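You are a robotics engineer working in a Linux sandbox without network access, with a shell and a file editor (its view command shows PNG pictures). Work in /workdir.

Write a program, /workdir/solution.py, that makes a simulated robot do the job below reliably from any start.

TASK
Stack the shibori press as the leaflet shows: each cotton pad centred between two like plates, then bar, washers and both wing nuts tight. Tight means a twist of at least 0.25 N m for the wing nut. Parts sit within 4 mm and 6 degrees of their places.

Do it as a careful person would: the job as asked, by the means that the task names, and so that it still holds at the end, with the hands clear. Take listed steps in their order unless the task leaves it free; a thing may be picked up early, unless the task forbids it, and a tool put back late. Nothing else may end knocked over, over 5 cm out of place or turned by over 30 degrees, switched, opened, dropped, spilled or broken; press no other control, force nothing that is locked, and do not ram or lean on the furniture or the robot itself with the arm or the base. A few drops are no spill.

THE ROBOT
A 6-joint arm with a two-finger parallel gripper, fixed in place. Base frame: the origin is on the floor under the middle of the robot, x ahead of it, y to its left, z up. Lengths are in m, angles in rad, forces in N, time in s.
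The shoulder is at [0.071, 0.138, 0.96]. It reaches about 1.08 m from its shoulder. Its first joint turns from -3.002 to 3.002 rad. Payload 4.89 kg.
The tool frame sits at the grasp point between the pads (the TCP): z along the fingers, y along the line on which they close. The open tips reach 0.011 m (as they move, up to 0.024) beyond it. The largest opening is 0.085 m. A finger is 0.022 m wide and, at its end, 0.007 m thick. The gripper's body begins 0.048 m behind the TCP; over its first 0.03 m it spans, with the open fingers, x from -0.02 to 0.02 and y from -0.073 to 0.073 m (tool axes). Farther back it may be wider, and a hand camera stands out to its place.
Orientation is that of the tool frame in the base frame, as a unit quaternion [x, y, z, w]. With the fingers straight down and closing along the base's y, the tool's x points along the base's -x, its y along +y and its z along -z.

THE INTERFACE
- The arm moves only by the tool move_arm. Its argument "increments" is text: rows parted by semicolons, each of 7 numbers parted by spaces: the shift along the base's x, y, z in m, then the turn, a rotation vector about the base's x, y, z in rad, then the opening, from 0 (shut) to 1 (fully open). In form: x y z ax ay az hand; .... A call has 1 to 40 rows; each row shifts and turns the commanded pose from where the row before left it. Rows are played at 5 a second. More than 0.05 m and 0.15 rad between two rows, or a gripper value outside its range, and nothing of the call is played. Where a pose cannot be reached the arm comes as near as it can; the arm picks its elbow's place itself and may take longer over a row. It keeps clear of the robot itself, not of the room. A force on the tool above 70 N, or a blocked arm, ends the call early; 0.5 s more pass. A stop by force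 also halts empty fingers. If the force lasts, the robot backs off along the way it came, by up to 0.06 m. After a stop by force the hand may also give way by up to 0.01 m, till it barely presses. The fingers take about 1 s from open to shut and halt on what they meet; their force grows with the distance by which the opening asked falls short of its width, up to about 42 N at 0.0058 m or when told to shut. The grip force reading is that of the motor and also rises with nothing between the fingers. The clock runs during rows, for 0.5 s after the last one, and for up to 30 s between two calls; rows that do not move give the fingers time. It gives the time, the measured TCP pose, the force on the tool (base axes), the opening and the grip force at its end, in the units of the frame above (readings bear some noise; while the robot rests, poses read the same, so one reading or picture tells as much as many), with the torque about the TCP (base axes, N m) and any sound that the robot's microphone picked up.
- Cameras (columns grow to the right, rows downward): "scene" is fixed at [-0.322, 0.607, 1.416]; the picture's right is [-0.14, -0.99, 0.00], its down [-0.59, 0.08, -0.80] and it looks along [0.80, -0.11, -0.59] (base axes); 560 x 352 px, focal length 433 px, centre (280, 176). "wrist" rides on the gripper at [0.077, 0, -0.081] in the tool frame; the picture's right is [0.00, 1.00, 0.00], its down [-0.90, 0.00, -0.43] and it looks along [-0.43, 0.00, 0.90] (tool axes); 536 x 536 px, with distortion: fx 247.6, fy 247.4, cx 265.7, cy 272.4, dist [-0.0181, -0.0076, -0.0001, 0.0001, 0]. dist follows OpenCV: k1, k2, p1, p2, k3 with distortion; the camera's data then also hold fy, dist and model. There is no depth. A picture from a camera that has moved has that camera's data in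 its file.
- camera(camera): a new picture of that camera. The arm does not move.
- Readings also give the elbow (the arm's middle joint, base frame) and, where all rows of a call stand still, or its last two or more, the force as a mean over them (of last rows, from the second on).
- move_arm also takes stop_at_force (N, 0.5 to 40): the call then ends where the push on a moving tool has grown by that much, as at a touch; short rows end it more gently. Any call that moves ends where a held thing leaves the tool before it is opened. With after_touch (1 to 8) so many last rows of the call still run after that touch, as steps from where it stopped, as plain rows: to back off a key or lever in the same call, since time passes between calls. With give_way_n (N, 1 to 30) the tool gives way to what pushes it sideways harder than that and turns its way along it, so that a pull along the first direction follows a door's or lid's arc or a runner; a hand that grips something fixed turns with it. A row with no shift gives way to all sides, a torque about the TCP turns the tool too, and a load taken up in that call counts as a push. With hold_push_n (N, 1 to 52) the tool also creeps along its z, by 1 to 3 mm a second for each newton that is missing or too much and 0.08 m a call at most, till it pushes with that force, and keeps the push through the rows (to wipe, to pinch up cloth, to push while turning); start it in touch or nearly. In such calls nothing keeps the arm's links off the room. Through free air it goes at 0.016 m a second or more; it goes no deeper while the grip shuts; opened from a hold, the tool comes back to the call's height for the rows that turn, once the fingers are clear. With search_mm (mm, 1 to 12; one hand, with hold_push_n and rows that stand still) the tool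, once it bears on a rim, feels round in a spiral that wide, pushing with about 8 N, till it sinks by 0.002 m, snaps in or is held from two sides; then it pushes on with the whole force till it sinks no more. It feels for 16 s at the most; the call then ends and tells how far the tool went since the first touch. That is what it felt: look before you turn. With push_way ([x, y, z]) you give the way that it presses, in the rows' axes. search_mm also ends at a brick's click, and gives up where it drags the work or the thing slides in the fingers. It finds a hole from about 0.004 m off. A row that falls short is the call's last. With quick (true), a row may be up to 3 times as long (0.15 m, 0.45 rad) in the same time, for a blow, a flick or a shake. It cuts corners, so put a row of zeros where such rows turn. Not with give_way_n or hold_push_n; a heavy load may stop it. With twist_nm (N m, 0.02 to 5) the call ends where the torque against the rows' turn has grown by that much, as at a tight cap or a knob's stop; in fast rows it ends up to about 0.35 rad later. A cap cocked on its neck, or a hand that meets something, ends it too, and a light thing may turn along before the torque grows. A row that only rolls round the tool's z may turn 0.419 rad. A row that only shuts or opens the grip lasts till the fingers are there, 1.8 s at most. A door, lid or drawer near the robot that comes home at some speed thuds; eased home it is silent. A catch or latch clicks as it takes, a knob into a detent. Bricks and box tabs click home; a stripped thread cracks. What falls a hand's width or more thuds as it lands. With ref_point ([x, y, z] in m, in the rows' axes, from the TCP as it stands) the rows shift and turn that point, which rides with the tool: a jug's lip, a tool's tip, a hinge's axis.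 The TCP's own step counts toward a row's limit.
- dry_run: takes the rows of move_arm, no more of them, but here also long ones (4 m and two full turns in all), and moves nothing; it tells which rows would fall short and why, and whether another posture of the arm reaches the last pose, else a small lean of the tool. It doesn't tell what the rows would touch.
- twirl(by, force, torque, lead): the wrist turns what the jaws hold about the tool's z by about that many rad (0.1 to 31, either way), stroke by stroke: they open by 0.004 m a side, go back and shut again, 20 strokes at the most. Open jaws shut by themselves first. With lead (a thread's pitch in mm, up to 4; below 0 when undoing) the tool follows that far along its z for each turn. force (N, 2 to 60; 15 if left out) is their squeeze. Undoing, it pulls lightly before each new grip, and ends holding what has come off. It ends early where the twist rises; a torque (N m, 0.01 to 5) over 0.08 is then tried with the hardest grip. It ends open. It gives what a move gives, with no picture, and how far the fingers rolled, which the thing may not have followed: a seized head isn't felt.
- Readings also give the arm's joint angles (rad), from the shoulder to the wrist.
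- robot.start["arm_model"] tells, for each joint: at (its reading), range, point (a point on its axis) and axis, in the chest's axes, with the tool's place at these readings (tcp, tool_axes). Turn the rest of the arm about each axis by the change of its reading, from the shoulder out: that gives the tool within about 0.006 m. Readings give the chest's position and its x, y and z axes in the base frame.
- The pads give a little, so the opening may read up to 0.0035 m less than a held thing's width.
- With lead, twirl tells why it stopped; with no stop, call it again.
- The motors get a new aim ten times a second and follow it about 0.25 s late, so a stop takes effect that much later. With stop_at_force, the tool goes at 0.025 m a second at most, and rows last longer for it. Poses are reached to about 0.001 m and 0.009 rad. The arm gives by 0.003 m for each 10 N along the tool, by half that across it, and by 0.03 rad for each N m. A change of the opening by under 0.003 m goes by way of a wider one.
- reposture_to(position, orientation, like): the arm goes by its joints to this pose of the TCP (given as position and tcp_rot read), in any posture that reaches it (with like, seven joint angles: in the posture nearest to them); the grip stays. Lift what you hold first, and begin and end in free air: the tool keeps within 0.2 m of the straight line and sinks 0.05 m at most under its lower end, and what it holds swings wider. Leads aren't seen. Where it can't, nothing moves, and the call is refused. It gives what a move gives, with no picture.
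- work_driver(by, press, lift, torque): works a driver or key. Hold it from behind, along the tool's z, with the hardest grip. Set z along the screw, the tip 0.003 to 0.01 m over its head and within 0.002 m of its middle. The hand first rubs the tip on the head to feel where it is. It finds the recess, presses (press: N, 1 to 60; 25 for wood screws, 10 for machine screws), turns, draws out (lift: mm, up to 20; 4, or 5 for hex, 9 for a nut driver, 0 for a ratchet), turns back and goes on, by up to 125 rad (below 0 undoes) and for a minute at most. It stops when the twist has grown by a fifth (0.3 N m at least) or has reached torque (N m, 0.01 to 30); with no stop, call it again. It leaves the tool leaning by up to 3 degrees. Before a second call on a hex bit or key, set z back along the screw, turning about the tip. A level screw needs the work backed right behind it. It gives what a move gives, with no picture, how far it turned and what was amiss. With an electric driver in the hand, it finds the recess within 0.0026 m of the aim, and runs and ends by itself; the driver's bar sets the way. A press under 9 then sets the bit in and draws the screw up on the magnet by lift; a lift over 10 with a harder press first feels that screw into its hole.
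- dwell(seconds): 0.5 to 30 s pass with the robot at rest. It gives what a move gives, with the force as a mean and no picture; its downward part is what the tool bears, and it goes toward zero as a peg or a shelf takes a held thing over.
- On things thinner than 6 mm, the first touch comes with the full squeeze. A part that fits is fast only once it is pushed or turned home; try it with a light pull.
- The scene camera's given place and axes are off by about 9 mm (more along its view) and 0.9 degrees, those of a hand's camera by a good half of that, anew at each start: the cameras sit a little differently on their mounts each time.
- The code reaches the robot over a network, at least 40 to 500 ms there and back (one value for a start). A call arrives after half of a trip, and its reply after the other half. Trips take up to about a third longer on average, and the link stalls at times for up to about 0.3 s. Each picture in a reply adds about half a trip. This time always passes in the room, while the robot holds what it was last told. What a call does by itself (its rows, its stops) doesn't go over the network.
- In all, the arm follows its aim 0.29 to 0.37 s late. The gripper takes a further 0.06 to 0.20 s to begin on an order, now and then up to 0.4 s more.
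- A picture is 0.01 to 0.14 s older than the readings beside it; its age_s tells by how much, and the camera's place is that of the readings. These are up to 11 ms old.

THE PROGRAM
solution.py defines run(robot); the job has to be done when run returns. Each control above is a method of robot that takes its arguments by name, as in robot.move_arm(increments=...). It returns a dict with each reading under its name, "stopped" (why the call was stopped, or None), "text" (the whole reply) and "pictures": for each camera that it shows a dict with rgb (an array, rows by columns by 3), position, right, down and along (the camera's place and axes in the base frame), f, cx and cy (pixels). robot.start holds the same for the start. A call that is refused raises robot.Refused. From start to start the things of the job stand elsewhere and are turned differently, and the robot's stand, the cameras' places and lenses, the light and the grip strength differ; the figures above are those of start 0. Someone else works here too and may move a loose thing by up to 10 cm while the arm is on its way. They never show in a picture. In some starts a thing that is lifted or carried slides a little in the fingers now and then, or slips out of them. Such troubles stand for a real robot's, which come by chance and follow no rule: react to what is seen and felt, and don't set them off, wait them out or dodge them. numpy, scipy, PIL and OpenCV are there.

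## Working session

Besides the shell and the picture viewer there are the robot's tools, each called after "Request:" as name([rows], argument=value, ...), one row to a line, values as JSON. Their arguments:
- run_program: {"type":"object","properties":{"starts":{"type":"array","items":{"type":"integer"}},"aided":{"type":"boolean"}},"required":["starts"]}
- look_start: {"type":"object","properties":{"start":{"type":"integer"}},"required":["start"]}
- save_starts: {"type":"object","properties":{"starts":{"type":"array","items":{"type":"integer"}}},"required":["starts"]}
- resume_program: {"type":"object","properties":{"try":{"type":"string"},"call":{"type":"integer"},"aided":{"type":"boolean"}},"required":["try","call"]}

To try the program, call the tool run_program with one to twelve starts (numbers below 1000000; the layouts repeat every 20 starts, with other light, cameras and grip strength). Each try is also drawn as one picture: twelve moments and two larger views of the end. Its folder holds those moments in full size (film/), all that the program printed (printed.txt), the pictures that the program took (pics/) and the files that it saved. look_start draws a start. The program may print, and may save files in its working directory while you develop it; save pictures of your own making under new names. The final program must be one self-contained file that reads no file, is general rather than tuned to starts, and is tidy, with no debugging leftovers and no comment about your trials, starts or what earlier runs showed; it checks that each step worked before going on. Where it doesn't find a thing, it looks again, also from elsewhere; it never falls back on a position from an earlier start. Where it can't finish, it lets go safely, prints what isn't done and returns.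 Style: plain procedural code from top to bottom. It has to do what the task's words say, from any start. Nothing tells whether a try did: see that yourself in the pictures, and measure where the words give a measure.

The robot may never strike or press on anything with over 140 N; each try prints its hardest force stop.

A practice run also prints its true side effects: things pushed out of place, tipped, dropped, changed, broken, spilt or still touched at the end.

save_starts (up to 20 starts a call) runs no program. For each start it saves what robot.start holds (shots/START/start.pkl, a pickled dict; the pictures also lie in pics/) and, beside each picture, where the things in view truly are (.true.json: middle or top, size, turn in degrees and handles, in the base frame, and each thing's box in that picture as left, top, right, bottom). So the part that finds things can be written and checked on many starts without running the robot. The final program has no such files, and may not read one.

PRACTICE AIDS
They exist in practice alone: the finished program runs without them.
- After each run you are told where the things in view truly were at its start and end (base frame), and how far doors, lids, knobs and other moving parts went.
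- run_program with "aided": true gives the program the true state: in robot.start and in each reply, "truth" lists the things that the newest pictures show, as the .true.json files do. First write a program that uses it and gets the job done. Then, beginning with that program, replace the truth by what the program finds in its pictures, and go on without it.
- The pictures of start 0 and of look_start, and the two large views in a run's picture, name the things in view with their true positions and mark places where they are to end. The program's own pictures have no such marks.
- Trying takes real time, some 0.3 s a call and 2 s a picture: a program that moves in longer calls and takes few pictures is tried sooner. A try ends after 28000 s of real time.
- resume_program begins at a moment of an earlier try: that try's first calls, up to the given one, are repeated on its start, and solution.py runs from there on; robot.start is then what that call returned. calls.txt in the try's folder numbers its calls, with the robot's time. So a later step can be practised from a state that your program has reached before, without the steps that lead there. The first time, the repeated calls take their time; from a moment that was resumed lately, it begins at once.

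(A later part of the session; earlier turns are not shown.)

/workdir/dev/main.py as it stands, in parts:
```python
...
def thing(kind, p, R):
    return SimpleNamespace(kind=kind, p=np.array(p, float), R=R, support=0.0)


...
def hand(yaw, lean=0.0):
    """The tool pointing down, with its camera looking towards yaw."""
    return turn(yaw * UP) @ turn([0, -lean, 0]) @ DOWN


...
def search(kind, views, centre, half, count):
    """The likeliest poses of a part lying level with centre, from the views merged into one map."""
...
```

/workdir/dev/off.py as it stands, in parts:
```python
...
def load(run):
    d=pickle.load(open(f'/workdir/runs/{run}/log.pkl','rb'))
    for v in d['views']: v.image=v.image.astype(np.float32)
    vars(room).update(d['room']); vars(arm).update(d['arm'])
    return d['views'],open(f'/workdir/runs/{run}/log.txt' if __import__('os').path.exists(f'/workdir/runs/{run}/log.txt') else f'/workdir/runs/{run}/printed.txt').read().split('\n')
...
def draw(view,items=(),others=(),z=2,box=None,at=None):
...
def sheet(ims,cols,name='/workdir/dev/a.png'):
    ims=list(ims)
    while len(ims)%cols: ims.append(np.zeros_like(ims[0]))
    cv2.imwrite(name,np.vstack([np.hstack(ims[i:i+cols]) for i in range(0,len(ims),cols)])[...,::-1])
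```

```bash
cd /workdir; for s in 26 31 20 25; do echo == $s; grep -B9 "PICK FAILED" runs/014_start$s/log.txt | head -24 | cut -c1-190; done; ls runs/014_start21/pics | wc -l; grep -c camera runs/014_start26/calls.txt; free -m
```

```text
== 26
 688.4    lower False p[393.7 514.  916.5] F[0.3 1.3 0.5] M[0.01, 0.03, 0.01] gap21.9 
 688.4   entered p[393.7 514.  916.5] F[0.3 1.3 0.5] M[0.01, 0.03, 0.01] gap21.9 
 691.1    lower False p[394.  514.7 896.7] F[-0.2  0.7  3.1] M[0.0, -0.01, -0.02] gap21.9 
 691.1 place 10 p[394.  514.7 896.7] F[-0.2  0.7  3.1] M[0.0, -0.01, -0.02] gap21.9  z-goal -1.7
 699.0    pic 45
 699.0    conf washer(394.2 514.7 875.0 y-51.0 t0.0 s0.89) True
 699.0 inspect 10 washer(394.2 514.7 875.0 y-51.0 t0.0 s0.89) (array([ 0.3,  0.2, -0. ]), True)
 712.6    pic 46
 712.6    conf washer(72.3 610.8 758.0 y-46.0 t0.0 s0.39) False
 712.6 PICK FAILED washer(72.3 610.4 758.6 y-45.7 t1.1 s0.73) p[ 71.7 611.4 812.5] F[-0.6 -0.1  0.2] M[-0.01, 0.02, 0.01] gap37.8  none
--
 737.2    pic 50
 741.0    pic 51
 745.1    pic 52
 748.1    pic 53
 752.1    pic 54
 756.0    pic 55
 756.0 STOCK washer(73.1 610.4 762.7 y-44.2 t0.8 s0.92) nut(174.9 713.0 749.4 y-44.8 t1.1 s0.66) nut(224.5 762.2 749.8 y-46.9 t2.4 s0.64)
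 781.7    pic 56
 781.7    conf washer(72.1 610.7 758.0 y-46.7 t0.0 s0.41) False
 781.7 PICK FAILED washer(73.1 610.4 762.7 y-44.2 t0.8 s0.92) p[ 73.9 609.1 817.1] F[0.2 0.1 0. ] M[0.0, 0.0, -0.02] gap38.0  none
--
 807.9    pic 60
 811.7    pic 61
== 31
 697.8    lower False p[565.9 623.6 916.2] F[ 0.1 -0.1  0.2] M[0.02, 0.02, 0.0] gap21.6 
 697.8   entered p[565.9 623.6 916.2] F[ 0.1 -0.1  0.2] M[0.02, 0.02, 0.0] gap21.6 
 700.7    lower True p[565.9 623.7 896.8] F[ 0.8 -0.6  0.5] M[-0.05, -0.01, -0.02] gap21.6 stopped in row 8: the force on the tool changed by as much a
 700.7 place 10 p[565.9 623.7 896.8] F[ 0.8 -0.6  0.5] M[-0.05, -0.01, -0.02] gap21.6 stopped in row 8: the force on the tool changed by as much a z-goal -0.7
 708.8    pic 46
 708.8    conf washer(565.6 623.2 874.3 y-129.1 t0.0 s0.94) True
 708.8 inspect 10 washer(565.6 623.2 874.3 y-129.1 t0.0 s0.94) (array([ 0.6,  0.5, -0. ]), True)
 721.2    pic 47
 721.2    conf washer(142.6 681.6 757.3 y-38.8 t0.0 s0.40) False
 721.2 PICK FAILED washer(142.8 681.1 758.7 y-47.3 t0.9 s0.65) p[144.5 681.  811.9] F[ 1.   0.  -0.7] M[0.02, 0.01, -0.01] gap38.0  none
--
 743.1    pic 51
 747.0    pic 52
 751.0    pic 53
 753.9    pic 54
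 757.7    pic 55
 761.5    pic 56
 761.5 STOCK washer(143.5 681.1 763.0 y-41.0 t0.5 s0.90) nut(320.9 834.5 749.4 y129.2 t3.1 s0.58) nut(245.1 783.6 748.4 y-45.1 t1.9 s0.63)
 785.8    pic 57
 785.8    conf washer(142.8 681.6 757.3 y-41.2 t0.0 s0.39) False
 785.8 PICK FAILED washer(143.5 681.1 763.0 y-41.0 t0.5 s0.90) p[141.1 679.8 817.1] F[0.5 0.7 0.1] M[-0.01, -0.01, -0.02] gap37.6  none
--
 807.5    pic 61
 811.4    pic 62
== 20
 598.2    lower False p[543.3 652.2 915. ] F[-0.4  0.1  0.2] M[0.0, 0.03, 0.0] gap22.5 
 598.2   entered p[543.3 652.2 915. ] F[-0.4  0.1  0.2] M[0.0, 0.03, 0.0] gap22.5 
 600.4    lower False p[543.3 652.8 896. ] F[ 0.  -0.5  2. ] M[-0.01, -0.05, -0.02] gap22.5 
 600.4 place 10 p[543.3 652.8 896. ] F[ 0.  -0.5  2. ] M[-0.01, -0.05, -0.02] gap22.5  z-goal -1.5
 607.1    pic 46
 607.1    conf washer(544.3 653.0 874.6 y-34.7 t0.0 s0.86) True
 607.1 inspect 10 washer(544.3 653.0 874.6 y-34.7 t0.0 s0.86) (array([0.2, 0.2, 0. ]), True)
 619.3    pic 47
 619.3    conf washer(179.1 716.1 757.6 y-49.9 t0.0 s0.40) False
 619.3 PICK FAILED washer(178.5 716.0 757.1 y-49.8 t1.5 s0.74) p[178.7 716.8 811.8] F[0.  0.8 0.2] M[-0.02, 0.0, 0.03] gap38.6  none
== 25
 643.5    lower False p[467.  599.5 915.7] F[0.3 0.4 0.3] M[0.02, 0.01, 0.01] gap21.8 
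 643.5   entered p[467.  599.5 915.7] F[0.3 0.4 0.3] M[0.02, 0.01, 0.01] gap21.8 
 645.7    lower False p[467.5 599.1 896.7] F[-0.2  1.3  2.1] M[-0.01, -0.03, 0.0] gap21.8 
 645.7 place 10 p[467.5 599.1 896.7] F[-0.2  1.3  2.1] M[-0.01, -0.03, 0.0] gap21.8  z-goal -1.4
 652.8    pic 45
 652.8    conf washer(468.7 598.4 875.1 y-58.7 t0.0 s0.88) True
 652.8 inspect 10 washer(468.7 598.4 875.1 y-58.7 t0.0 s0.88) (array([1. , 0.2, 0. ]), True)
 664.1    pic 46
 664.1    conf washer(108.5 644.9 758.1 y-43.3 t0.0 s0.38) False
 664.1 PICK FAILED washer(108.6 644.5 758.7 y-47.1 t0.4 s0.72) p[106.9 646.4 812.1] F[-0.5 -0.4  1. ] M[-0.04, 0.02, 0.0] gap37.5  none
188
126
               total        used        free      shared  buff/cache   available
Mem:            3984         340        3676          13         183        3644
Swap:              0           0           0
```

View /workdir/runs/014_start21/film.png

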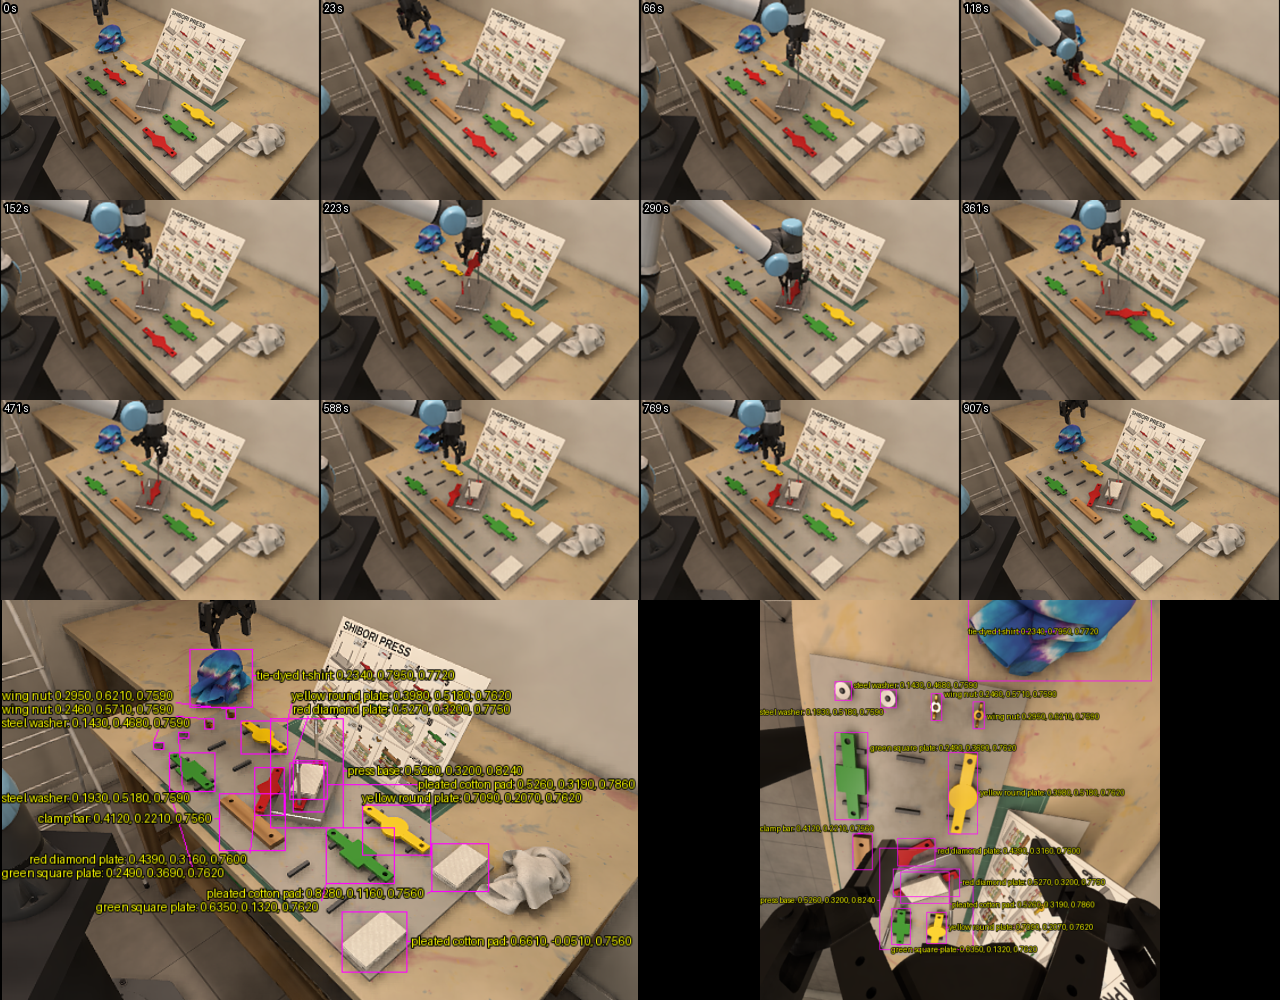

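```bash
cd /workdir/runs/014_start21; ls pics | head -40 | tr '\n' ' '; echo; awk 'NR>30 && NR<135' calls.txt | tr '\n' ';' | sed 's/ s move_arm/m/g; s/ s camera/CAM/g'; cat pics/$(ls pics | grep json | sed -n 16p) | head -c 900
```

```text
000_scene.json 000_scene.png 000_wrist.json 000_wrist.png 001_scene.json 001_scene.png 003_wrist.json 003_wrist.png 006_wrist.json 006_wrist.png 008_wrist.json 008_wrist.png 011_wrist.json 011_wrist.png 014_wrist.json 014_wrist.png 016_wrist.json 016_wrist.png 019_wrist.json 019_wrist.png 021_wrist.json 021_wrist.png 024_wrist.json 024_wrist.png 028_wrist.json 028_wrist.png 032_wrist.json 032_wrist.png 035_wrist.json 035_wrist.png 041_wrist.json 041_wrist.png 056_wrist.json 056_wrist.png 058_wrist.json 058_wrist.png 061_wrist.json 061_wrist.png 063_wrist.json 063_wrist.png 
31 111.5CAM;32 113.6m;33 114.9m;34 116.7m;35 118.0m;36 120.0m;37 121.8m;38 125.6m;39 127.7m;40 128.7m;41 130.0m;42 135.8m;43 136.1CAM;44 139.8m;45 140.0CAM;46 144.5m;47 144.8CAM;48 148.5m;49 148.8CAM;50 151.9m;51 152.2CAM;52 155.4m;53 155.6CAM;54 158.0m;55 158.3CAM;56 161.7m;57 161.9CAM;58 165.1m;59 165.3CAM;60 200.3m;61 207.4m;62 207.6CAM;63 209.7m;64 210.9m;65 212.8m;66 214.0m;67 216.1m;68 217.9m;69 221.5m;70 223.4m;71 223.6CAM;72 226.1m;73 227.3m;74 228.7m;75 231.4m;76 240.3m;77 241.6m;78 243.0m;79 245.3m;80 247.1m;81 247.4CAM;82 249.8m;83 251.0m;84 253.9m;85 262.9m;86 264.2m;87 265.5m;88 267.7m;89 269.6m;90 269.8CAM;91 272.3m;92 273.5m;93 274.8m;94 276.0m;95 277.3m;96 278.5m;97 281.2m;98 290.0m;99 291.3m;100 292.6m;101 293.9m;102 296.1m;103 298.0m;104 298.2CAM;105 300.5m;106 301.8m;107 303.0m;108 304.3m;109 305.5m;110 306.8m;111 309.6m;112 318.6m;113 319.9m;114 321.2m;115 323.8m;116 332.6m;117 341.8m;118 343.6m;119 345.3m;120 347.7m;121 352.4m;122 352.6CAM;123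 356.2m;124 356.5CAM;125 360.9m;126 361.2CAM;127 365.0m;128 365.2CAM;129 368.4m;130 368.6CAM;131 372.0m;132 372.3CAM;133 377.5m;134 377.7CAM;{"position": [0.2475, 0.4585, 0.8908], "right": [0.2111, 0.9775, 0.004], "down": [0.8825, -0.1923, 0.4293], "along": [0.4203, -0.087, -0.9032], "f": 247.6, "cx": 265.7, "cy": 272.4, "fy": 247.4, "dist": [-0.0181, -0.0076, -0.0001, 0.0001, 0], "model": "radial", "age_s": 0.105}
```

```bash
cd /workdir/dev; cat > t9.py <<'EOF'
from off import *
ims=[]
for run,pic,p in [('014_start26',46,(72.3,610.8,758)),('014_start31',47,(142.6,681.6,757.5)),('014_start20',47,(179.1,716.1,757.6)),('014_start25',46,(108.5,644.9,758.1))]:
    views,L=load(run); v=views[pic]; it=thing('washer',np.array(p)/1e3,np.eye(3))
    ims.append(draw(v,[],(),z=4,box=(340,340),at=it.p)); 
    ims.append(draw(v,[it],(),z=4,box=(340,340),at=it.p))
sheet(ims,4)
EOF
python3 t9.py
```

```text
(no output)
```

View /workdir/dev/a.png

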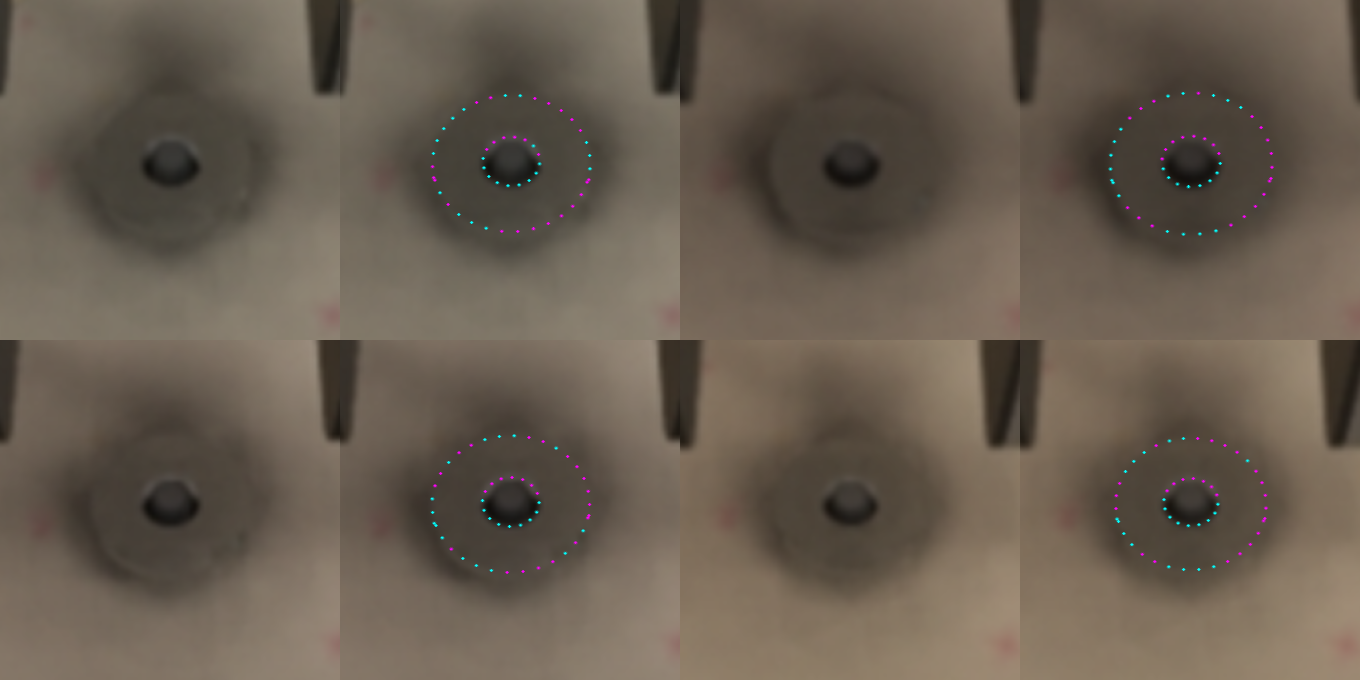

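```bash
cd /workdir/runs/014_start21; ls pics | grep png | tr '\n' ' ' | sed 's/_wrist.png//g'; python3 - <<'EOF'
import cv2,numpy as np,glob
F=sorted(glob.glob('pics/*wrist.png'))
sel=[F[i] for i in (14,15,16,24,25,26,28,29)]
print(sel)
ims=[cv2.resize(cv2.imread(f)[::-1,::-1],(400,400),interpolation=cv2.INTER_AREA) for f in sel]
cv2.imwrite('/workdir/dev/a.png',np.vstack([np.hstack(ims[:4]),np.hstack(ims[4:])]))
EOF
```

```text
000_scene.png 000 001_scene.png 003 006 008 011 014 016 019 021 024 028 032 035 041 056 058 061 063 065 068 070 073 075 079 090 101 112 127 148 150 153 155 157 159 161 164 166 170 177 193 196 206 217 219 221 223 225 227 229 231 234 236 240 251 253 256 258 260 262 264 266 268 272 283 285 287 290 292 294 296 298 300 304 315 317 319 321 323 326 328 330 332 336 343 345 347 349 351 353 355 358 360 ['pics/056_wrist.png', 'pics/058_wrist.png', 'pics/061_wrist.png', 'pics/090_wrist.png', 'pics/101_wrist.png', 'pics/112_wrist.png', 'pics/148_wrist.png', 'pics/150_wrist.png']
```

View /workdir/dev/a.png

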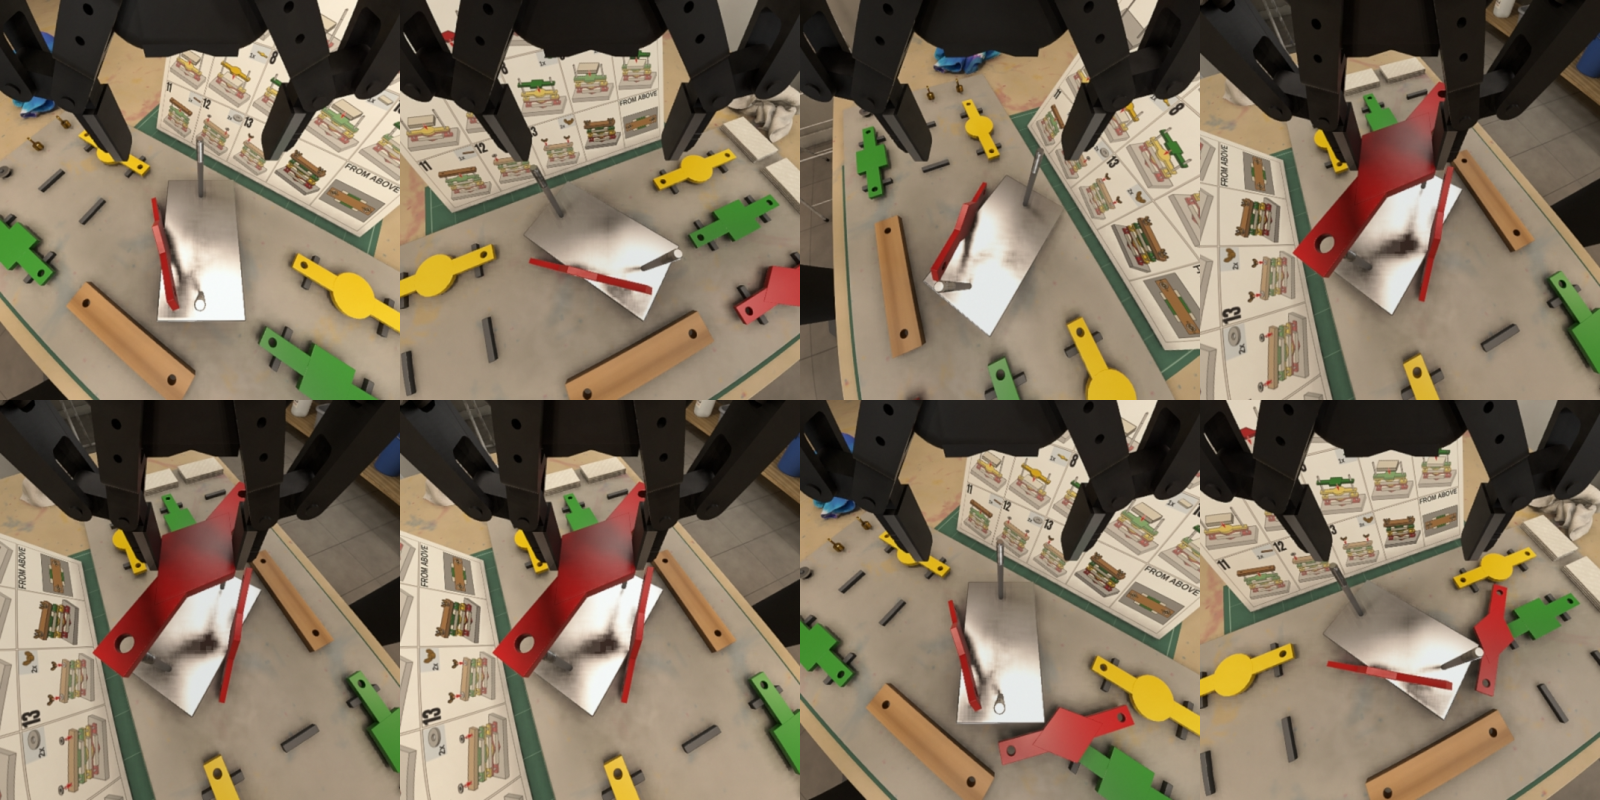

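```bash
cd /workdir; for s in 22 24 29; do echo == $s; grep -v "pic \|settle" runs/014_start$s/log.txt | grep -B4 -A7 "PLACE FAILED" | cut -c1-215; done
```

```text
== 22
 425.0 inspect 5 yellow(572.8 523.6 822.4 y-10.4 t0.0 s1.03) (array([ 0.5, -0.6, -0. ]), True)
 435.6    conf green(670.1 309.3 757.4 y-45.1 t0.0 s0.79) True
 444.9 pick green(669.7 309.1 757.4 y-45.0 t0.5 s0.80) p[669.6 309.4 799.7] F[ 0.  -0.3 -0.4] M[0.01, 0.05, 0.02] gap52.1  [-0.9  0.  21.8] rot[0. 0. 0.]
 447.8    STOP stopped in row 11: the held thing left the tool; the commanded pose is now the measured one
 447.8 PLACE FAILED 6 p[581.5 498.5 952.5] F[-1.1  0.8 -0.6] M[-0.09, -0.03, 0.0] gap6.0 stopped in row 11: the held thing left the tool; the command z-goal 100.3
 454.6    conf green(573.6 523.3 830.4 y-10.4 t0.0 s0.66) False
 454.6    conf green(566.6 524.6 830.4 y-10.5 t0.0 s0.49) False
 463.2    conf green(509.6 458.5 830.4 y-6.4 t0.0 s0.17) False
 463.2 inspect 6 None None
 484.7 STOCK green(563.3 421.9 748.4 y-16.5 t0.5 s0.78) bar(425.4 421.4 748.6 y-18.5 t1.2 s0.81) green(284.3 545.8 756.9 y-45.1 t0.1 s0.80) nut(330.4 796.3 749.7 y-46.6 t3.0 s0.61) nut(280.9 747.1 749.1 y-45.6 t1.9 
 518.8    conf green(563.6 422.0 748.4 y-16.6 t0.0 s0.82) True
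 531.2 pick green(563.3 421.9 748.4 y-16.5 t0.5 s0.78) p[564.7 422.7 789.7] F[-0.8  0.3 -0.2] M[-0.02, 0.0, -0.02] gap52.0  [ 0.   0.  21.6] rot[0. 0. 0.]
== 24
  69.8 STOCK bar(352.2 253.2 748.6 y-12.1 t0.7 s0.78) red(287.8 478.6 757.0 y-45.0 t0.1 s0.82) green(598.7 167.4 757.4 y-45.0 t0.2 s0.76) yellow(362.0 552.8 757.3 y-45.0 t0.7 s0.83) yellow(672.9 241.5 757.5 y-45.0 t
 109.7    conf red(287.8 478.5 757.4 y-45.0 t0.0 s0.82) True
 118.8 pick red(287.8 478.6 757.0 y-45.0 t0.1 s0.82) p[288.  478.8 798.7] F[-0.3 -0.7  1.1] M[0.0, -0.02, -0.01] gap48.9  [-0.6 -0.  22.6] rot[  -0.    -0.  -147.2]
 120.5    STOP stopped in row 6: the held thing left the tool; the commanded pose is now the measured one
 120.5 PLACE FAILED 0 p[287.7 477.5 929.6] F[ 0.8  0.  -0.1] M[0.03, 0.06, 0.01] gap1.9 stopped in row 6: the held thing left the tool; the commande z-goal 136.6
 131.5    conf red(497.3 397.5 770.4 y-45.0 t0.0 s0.28) False
 131.5    conf red(477.3 359.9 770.4 y-46.0 t0.0 s0.25) False
 135.2    conf red(564.1 445.2 770.4 y-45.1 t0.0 s0.33) False
 135.2    conf red(476.4 357.2 770.4 y-46.5 t0.0 s0.22) False
 139.7    conf red(521.9 404.7 770.4 y-45.0 t0.0 s0.30) False
 139.7    conf red(563.8 344.7 770.4 y-42.7 t0.0 s0.26) False
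 139.7    conf red(478.0 360.2 770.4 y-43.8 t0.0 s0.20) False
--
 347.4 inspect 2 red(479.7 358.6 792.4 y-45.0 t0.0 s0.94) (array([0.6, 1. , 0. ]), True)
 362.0    conf yellow(362.1 552.8 757.4 y-45.0 t0.0 s0.86) True
 369.9 pick yellow(361.8 552.6 757.7 y-45.0 t0.5 s0.85) p[362.  553.7 799.1] F[-0.2  0.  -0.5] M[-0.02, 0.02, -0.03] gap55.9  [ 0.3  0.  21.2] rot[  -0.   -0. -180.]
 372.2    STOP stopped in row 9: the held thing left the tool; the commanded pose is now the measured one
 372.2 PLACE FAILED 3 p[374.2 534.2 952.7] F[ 0.1 -0.7  1.2] M[-0.06, -0.05, 0.02] gap0.0 stopped in row 9: the held thing left the tool; the commande z-goal 131.1
 383.1    conf yellow(480.2 357.8 800.4 y-45.1 t0.0 s0.66) False
 383.1    conf yellow(476.4 361.7 800.4 y-45.1 t0.0 s0.55) False
 383.1    conf yellow(439.2 429.6 800.4 y109.7 t0.0 s0.15) False
 386.9    conf yellow(477.8 357.2 800.4 y-45.0 t0.0 s0.59) False
 386.9    conf yellow(474.2 360.8 800.4 y-44.9 t0.0 s0.46) False
 386.9    conf yellow(569.3 413.7 800.4 y-45.0 t0.0 s0.28) False
 391.5    conf yellow(481.4 358.7 800.4 y-44.9 t0.0 s0.47) False
--
 681.4 inspect 7 pad(477.6 358.1 838.4 y-44.8 t0.0 s0.69) (array([-0.5, -0.8, -0. ]), True)
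 695.8    conf green(213.5 404.5 757.4 y-45.1 t0.0 s0.81) True
 707.5 pick green(213.5 404.3 756.8 y-45.0 t0.2 s0.82) p[214.1 404.8 798. ] F[-0.6 -0.8 -0.7] M[-0.02, 0.0, 0.03] gap51.8  [-0.2 -0.  21.1] rot[  0.   0. 180.]
 713.8    STOP stopped in row 29: the held thing left the tool; the commanded pose is now the measured one
 713.8 PLACE FAILED 8 p[464.1 362.1 953.6] F[-0.1  0.4 -0.5] M[-0.04, 0.05, 0.0] gap1.6 stopped in row 29: the held thing left the tool; the command z-goal 80.1
 718.9    conf green(457.9 362.8 852.4 y-34.0 t0.0 s0.71) True
 718.9 inspect 8 green(457.9 362.8 852.4 y-34.0 t0.0 s0.71) (array([-17.7, -11.4,  -0. ]), False)
 725.3    conf green(457.6 362.9 852.4 y-33.9 t0.0 s0.79) True
 733.2 pick green(457.9 362.8 852.4 y-34.0 t0.0 s0.71) p[457.8 363.7 894.1] F[-0.3  0.2 -0.6] M[0.01, 0.02, -0.01] gap52.1  [-0.2 -0.  21.9] rot[0. 0. 0.]
 737.1   held [-0.7 -0.8 21.9] rot[ 0.1  0.1 -0.1] s0.98
 748.5    lower False p[478.8 359.8 915.2] F[-0.1 -0.2 -0.9] M[0.01, -0.01, 0.0] gap52.1 
 748.5   entered p[478.8 359.8 915.2] F[-0.1 -0.2 -0.9] M[0.01, -0.01, 0.0] gap52.1 
== 29
 679.5 inspect 11 washer(586.5 390.8 875.1 y-46.3 t0.0 s0.83) (array([-1.5, -0. ,  0. ]), True)
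 691.0    conf nut(317.0 712.6 749.1 y-45.4 t0.0 s0.59) True
 698.4 pick nut(316.7 711.9 749.5 y-45.6 t2.9 s0.63) p[316.4 713.  802. ] F[-0.9 -0.1 -0.4] M[0.0, 0.0, 0.0] gap38.4  [-0.3 -0.  33.1] rot[  0.   0. -90.]
 702.1    STOP stopped in row 16: the held thing left the tool; the commanded pose is now the measured one
 702.1 PLACE FAILED 12 p[487.1 515.6 954.6] F[-0.3 -0.1 -0.2] M[0.0, 0.02, -0.03] gap0.0 stopped in row 16: the held thing left the tool; the command z-goal 43.4
 710.7    conf nut(483.5 523.9 878.1 y72.1 t0.0 s0.27) False
 710.7    conf nut(497.8 469.0 878.1 y117.9 t0.0 s0.25) False
 710.7    conf nut(496.3 500.3 878.1 y-61.3 t0.0 s0.24) False
 714.0    conf nut(499.6 502.3 878.1 y-54.3 t0.0 s0.19) False
 714.0    conf nut(505.8 489.6 894.8 y113.2 t6.4 s0.18) False
 714.0    conf nut(505.9 473.4 878.1 y128.2 t0.0 s0.13) False
 718.2    conf nut(504.6 497.9 878.1 y-49.4 t0.0 s0.26) False
```

```bash
cd /workdir; for s in 20 22 23 24 25 26 27 28 29 30 31; do echo == $s; python3 - <<EOF
import re,numpy as np
L=open('runs/014_start$s/log.txt').read().split('\n')
out=[]
for l in L:
    m=re.search(r'(pick|held).*\[ *(\S+) +(\S+) +(\S+?) *\] rot\[ *(\S+) +(\S+) +(\S+?) *\]',l)
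    if not m: continue
    v=np.array([float(x) for x in m.groups()[1:]])
    if m.group(1)=='pick': a=v; k=l.split()[2].split('(')[0]
    else:
        d=v-a; d[5]=(d[5]+90)%180-90
        if np.abs(d[:3]).max()>1.5 or np.abs(d[3:5]).max()>1.5 or (abs(d[5])>1.5 and k not in('washer','yellow')): out.append('%s %s'%(k,np.round(d,1)))
print(*out,sep='; ')
print('z-goal',[l.split()[-1] for l in L if l[7:13]=='place '], 'searches',sum('it sank' in l for l in L if 'entered' in l), 'notentered',sum('NOT ENT' in l for l in L))
EOF
done
```

```text
== 20

z-goal ['0.3', '0.0', '0.3', '0.1', '-0.0', '-0.1', '-0.2', '-0.7', '-0.5', '0.3', '-1.5', '-1.2', '7.1', '7.0'] searches 0 notentered 0
== 22
green [ 0.3 -0.4  3.2 -0.1  0.1  0. ]; nut [-2.6  0.9  0.  -0.1  0.   0.3]
z-goal ['0.3', '0.2', '0.5', '0.4', '-0.4', '-0.1', '0.3', '-0.7', '-0.3', '-0.9', '-1.4', '-0.6', '7.1', '4.8'] searches 1 notentered 0
== 23
nut [-0.8  0.1  0.  -0.1  0.  -2.2]
z-goal ['0.4', '0.2', '0.4', '0.0', '-0.6', '-0.0', '-0.5', '-0.5', '-0.1', '0.1', '-1.6', '-0.6', '7.2', '6.4'] searches 1 notentered 0
== 24

z-goal ['0.2', '0.1', '-0.0', '0.5', '-0.5', '-0.0', '-0.5', '-0.2', '0.2', '0.0', '-1.6', '-1.1', '7.1', '7.0'] searches 1 notentered 0
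== 25

z-goal ['0.5', '0.1', '0.3', '0.3', '-0.1', '0.0', '-0.0', '-0.8', '-0.4', '-1.0', '-1.4', '-0.8', '7.2', '6.9'] searches 1 notentered 0
== 26

z-goal ['0.6', '-0.1', '0.2', '-0.0', '0.1', '-0.3', '-0.3', '-0.5', '-0.2', '0.1', '-1.7'] searches 0 notentered 0
== 27

z-goal ['0.3', '-0.3', '0.4', '0.6', '-0.4', '-0.2', '-0.4', '-0.6', '-0.5', '0.1', '-2.2', '-1.4', '7.1', '7.0'] searches 0 notentered 0
== 28
pad [-0.1  2.9  0.7  4.3  1.2  2.6]; pad [ 0.2  0.3  3.3  0.3  2.3 -0.3]
z-goal ['0.6', '0.5', '0.6', '0.3', '-0.2', '-0.3', '-0.1', '-0.5', '-0.4', '-0.8', '-1.6', '-0.7', '6.8', '6.7'] searches 2 notentered 0
== 29

z-goal ['0.5', '0.1', '0.1', '0.4', '-0.2', '-0.1', '-0.0', '-0.7', '-0.5', '-0.8', '-3.0', '-2.0', '5.2', '6.9'] searches 2 notentered 0
== 30

z-goal ['0.4', '0.3', '0.3', '0.3', '-0.3', '0.0', '-0.3', '-0.7', '-0.5', '0.6', '-1.2', '-0.5', '6.6', '7.1'] searches 0 notentered 0
== 31

z-goal ['0.3', '0.4', '0.2', '0.3', '-0.2', '-0.1', '-0.3', '-0.3', '-0.3', '-0.2', '-0.7'] searches 0 notentered 0
```

```bash
cd /workdir; for s in 24 29; do echo == $s; grep -E "STOCK|pick |FAILED" runs/014_start$s/log.txt | grep -A2 "PLACE FAILED" | cut -c1-130; done; echo; grep -v "pic " runs/014_start28/log.txt | grep -A8 "pick pad" | grep -v settle| cut -c1-170; cd dev; cat > t9.py <<'EOF'
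from off import *
ims=[]
views,L=load('014_start28')
pic=None
for l in L:
    m=re.search(r'pic (\d+)',l)
    if m: pic=int(m.group(1))
    if ' held ' in l and views[pic].held.kind=='pad':
        v=views[pic]; ims.append(draw(v,[v.held],(),z=1.8,box=(460,560)))
sheet(ims,3)
EOF
python3 t9.py
```

```text
== 24
 120.5 PLACE FAILED 0 p[287.7 477.5 929.6] F[ 0.8  0.  -0.1] M[0.03, 0.06, 0.01] gap1.9 stopped in row 6: the held thing left the 
 161.3 STOCK red(278.1 478.7 757.3 y130.7 t0.5 s0.80) bar(352.2 253.3 748.6 y-12.0 t0.8 s0.80) green(598.7 167.4 757.0 y-45.0 t0.1
 210.6 pick red(278.1 478.7 757.3 y130.7 t0.5 s0.80) p[279.  478.5 798.1] F[ 0.4 -0.8 -1.1] M[-0.01, 0.02, 0.03] gap48.3  [-0.2 -0
--
 372.2 PLACE FAILED 3 p[374.2 534.2 952.7] F[ 0.1 -0.7  1.2] M[-0.06, -0.05, 0.02] gap0.0 stopped in row 9: the held thing left th
 413.6 STOCK yellow(364.3 554.3 757.4 y-45.2 t0.5 s0.85) bar(352.3 253.2 748.4 y-11.9 t0.6 s0.82) green(598.8 167.4 757.0 y-45.0 t
 463.7 pick yellow(364.3 554.3 757.4 y-45.2 t0.5 s0.85) p[365.6 554.4 799. ] F[-0.2 -0.7 -0.4] M[0.0, 0.01, -0.01] gap56.0  [-0.4 
--
 713.8 PLACE FAILED 8 p[464.1 362.1 953.6] F[-0.1  0.4 -0.5] M[-0.04, 0.05, 0.0] gap1.6 stopped in row 29: the held thing left the
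 733.2 pick green(457.9 362.8 852.4 y-34.0 t0.0 s0.71) p[457.8 363.7 894.1] F[-0.3  0.2 -0.6] M[0.01, 0.02, -0.01] gap52.1  [-0.2 
 780.2 pick bar(352.3 253.2 748.4 y-11.9 t0.6 s0.82) p[352.5 253.1 793.9] F[-0.5 -0.3 -0.5] M[0.02, 0.0, -0.01] gap35.8  [ 0.2 -0.
== 29
 702.1 PLACE FAILED 12 p[487.1 515.6 954.6] F[-0.3 -0.1 -0.2] M[0.0, 0.02, -0.03] gap0.0 stopped in row 16: the held thing left th
 738.1 STOCK nut(403.5 590.3 749.5 y31.5 t0.4 s0.64) nut(366.2 761.1 749.9 y-46.6 t3.0 s0.60)
 767.3 pick nut(403.5 590.3 749.5 y31.5 t0.4 s0.64) p[402.7 591.1 802. ] F[ 0.9  0.3 -1. ] M[0.05, 0.01, 0.0] gap38.0  [ 0.1 -0.  

 170.4 pick pad(814.8 174.4 748.9 y44.9 t0.2 s0.78) p[801.3 161.  790.3] F[-0.1 -0.3 -0.1] M[-0.02, -0.04, 0.02] gap55.7  [-19.8   0.   22.7] rot[ 0.  0. -0.]
 176.8   held [-19.9   2.9  23.4] rot[4.3 1.2 2.6] s0.61
 191.8    lower True p[544.7 436.  806. ] F[0.2 0.6 2.2] M[-0.03, -0.06, -0.02] gap55.7 stopped in row 3: the force on the tool changed by as much a
 193.0    lower True p[544.3 435.6 806.4] F[-0.4  0.   1.6] M[-0.04, -0.04, 0.01] gap55.7 stopped in row 3: the force on the tool changed by as much a
 194.2    lower True p[543.6 435.8 806.4] F[ 0.2 -0.1  2.1] M[-0.04, -0.13, -0.01] gap55.7 stopped in row 3: the force on the tool changed by as much a
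 198.2   held [-19.6   0.3  26. ] rot[ 0.3  2.3 -0.3] s0.74
 209.0    lower True p[543.7 435.8 803.7] F[-0.8 -0.1  0.8] M[0.01, 0.02, -0.01] gap55.7 stopped in row 3: the force on the tool changed by as much a
--
 339.5 pick pad(732.1 91.8 748.6 y45.2 t0.6 s0.76) p[732.4  92.2 789.9] F[-1.   0.9  0. ] M[0.02, -0.02, -0.02] gap55.8  [ 0.9  0.  21.9] rot[ 0.  0. -0.]
 346.1   held [ 1.6  0.7 21.9] rot[ 0.  -0.1  0.4] s0.71
 354.5    lower False p[559.2 419.  829.8] F[-1.4  0.3  4.3] M[-0.07, -0.01, -0.03] gap55.8 
 354.5 place 4 p[559.2 419.  829.8] F[-1.4  0.3  4.3] M[-0.07, -0.01, -0.03] gap55.8  z-goal -0.2
 362.3    conf pad(558.9 420.8 808.1 y-47.9 t0.0 s0.83) True
 362.3 inspect 4 pad(558.9 420.8 808.1 y-47.9 t0.0 s0.83) (array([ 0.6,  1.1, -0. ]), True)
 376.4    conf yellow(468.9 659.7 757.1 y-45.0 t0.0 s0.89) True
--
 481.5 pick pad(898.5 258.2 749.2 y44.9 t0.6 s0.75) p[899.2 258.5 790.3] F[-0.3  0.  -0.6] M[0.01, 0.0, -0.02] gap56.0  [ 0.6  0.  21.2] rot[0. 0. 0.]
 488.1   held [ 0.8  0.4 21.2] rot[-0.2 -0.2  0.2] s0.76
 497.6    lower False p[558.  419.2 858.8] F[-0.3 -0.4  3.7] M[-0.1, -0.01, -0.02] gap56.0 
 497.6 place 7 p[558.  419.2 858.8] F[-0.3 -0.4  3.7] M[-0.1, -0.01, -0.02] gap56.0  z-goal -0.5
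 504.6    conf pad(558.0 421.1 838.1 y-48.1 t0.0 s0.82) True
 504.6 inspect 7 pad(558.0 421.1 838.1 y-48.1 t0.0 s0.82) (array([-0.2,  0.6,  0. ]), True)
 518.6    conf green(320.2 511.0 757.1 y-45.1 t0.0 s0.82) TrueTraceback (most recent call last):
  File "/workdir/dev/t9.py", line 8, in <module>
    if ' held ' in l and views[pic].held.kind=='pad':
                         ^^^^^^^^^^^^^^^^^^^^
AttributeError: 'NoneType' object has no attribute 'kind'
```

View /workdir/dev/a.png

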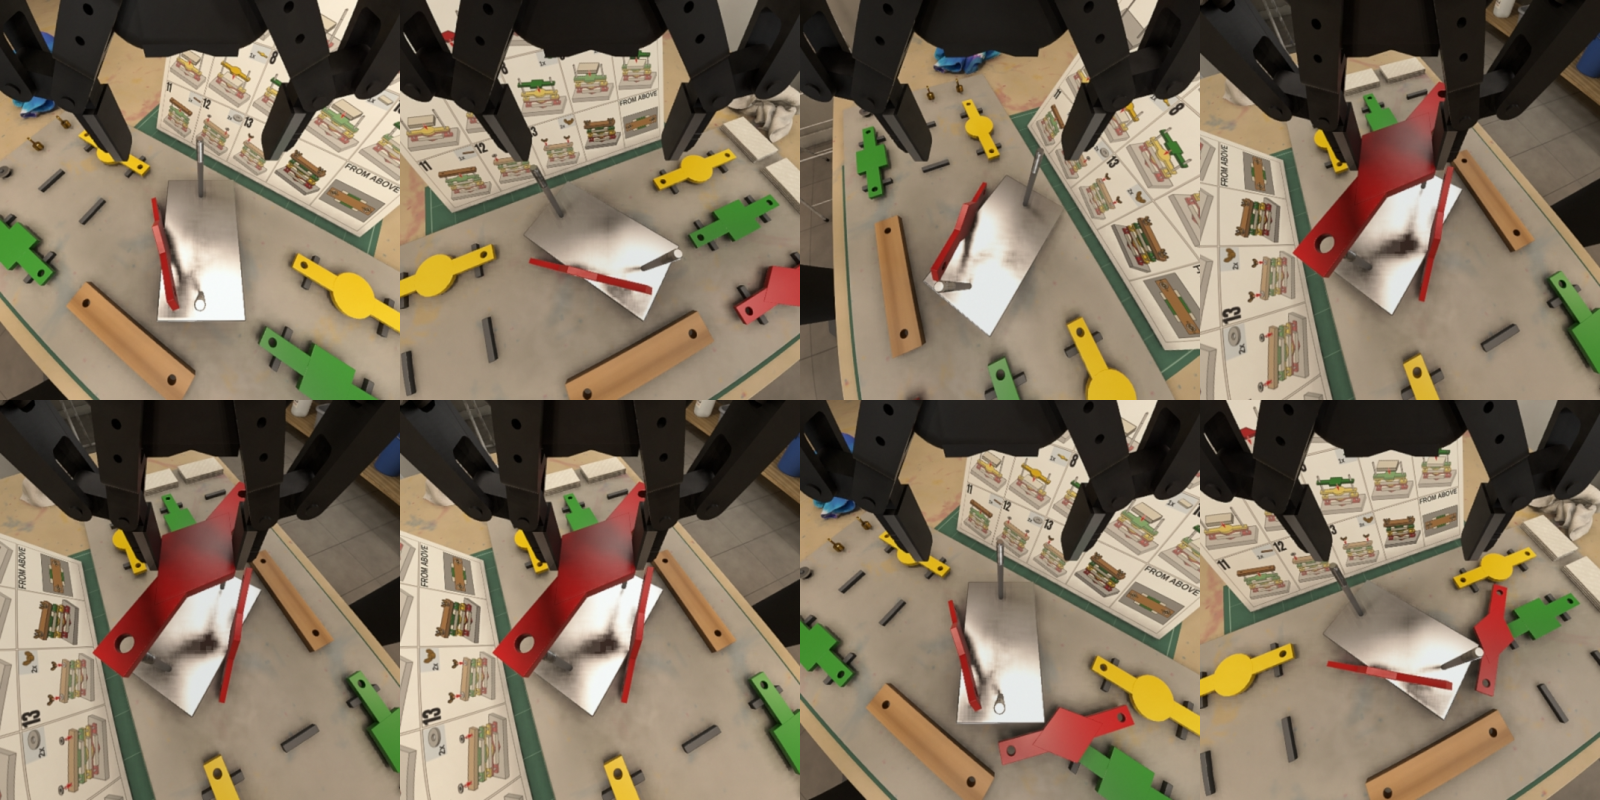

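```bash
cd /workdir/dev; sed -i "s/if ' held ' in l and/if l[7:14]=='  held ' and/" t9.py; python3 t9.py
```

```text
(no output)
```

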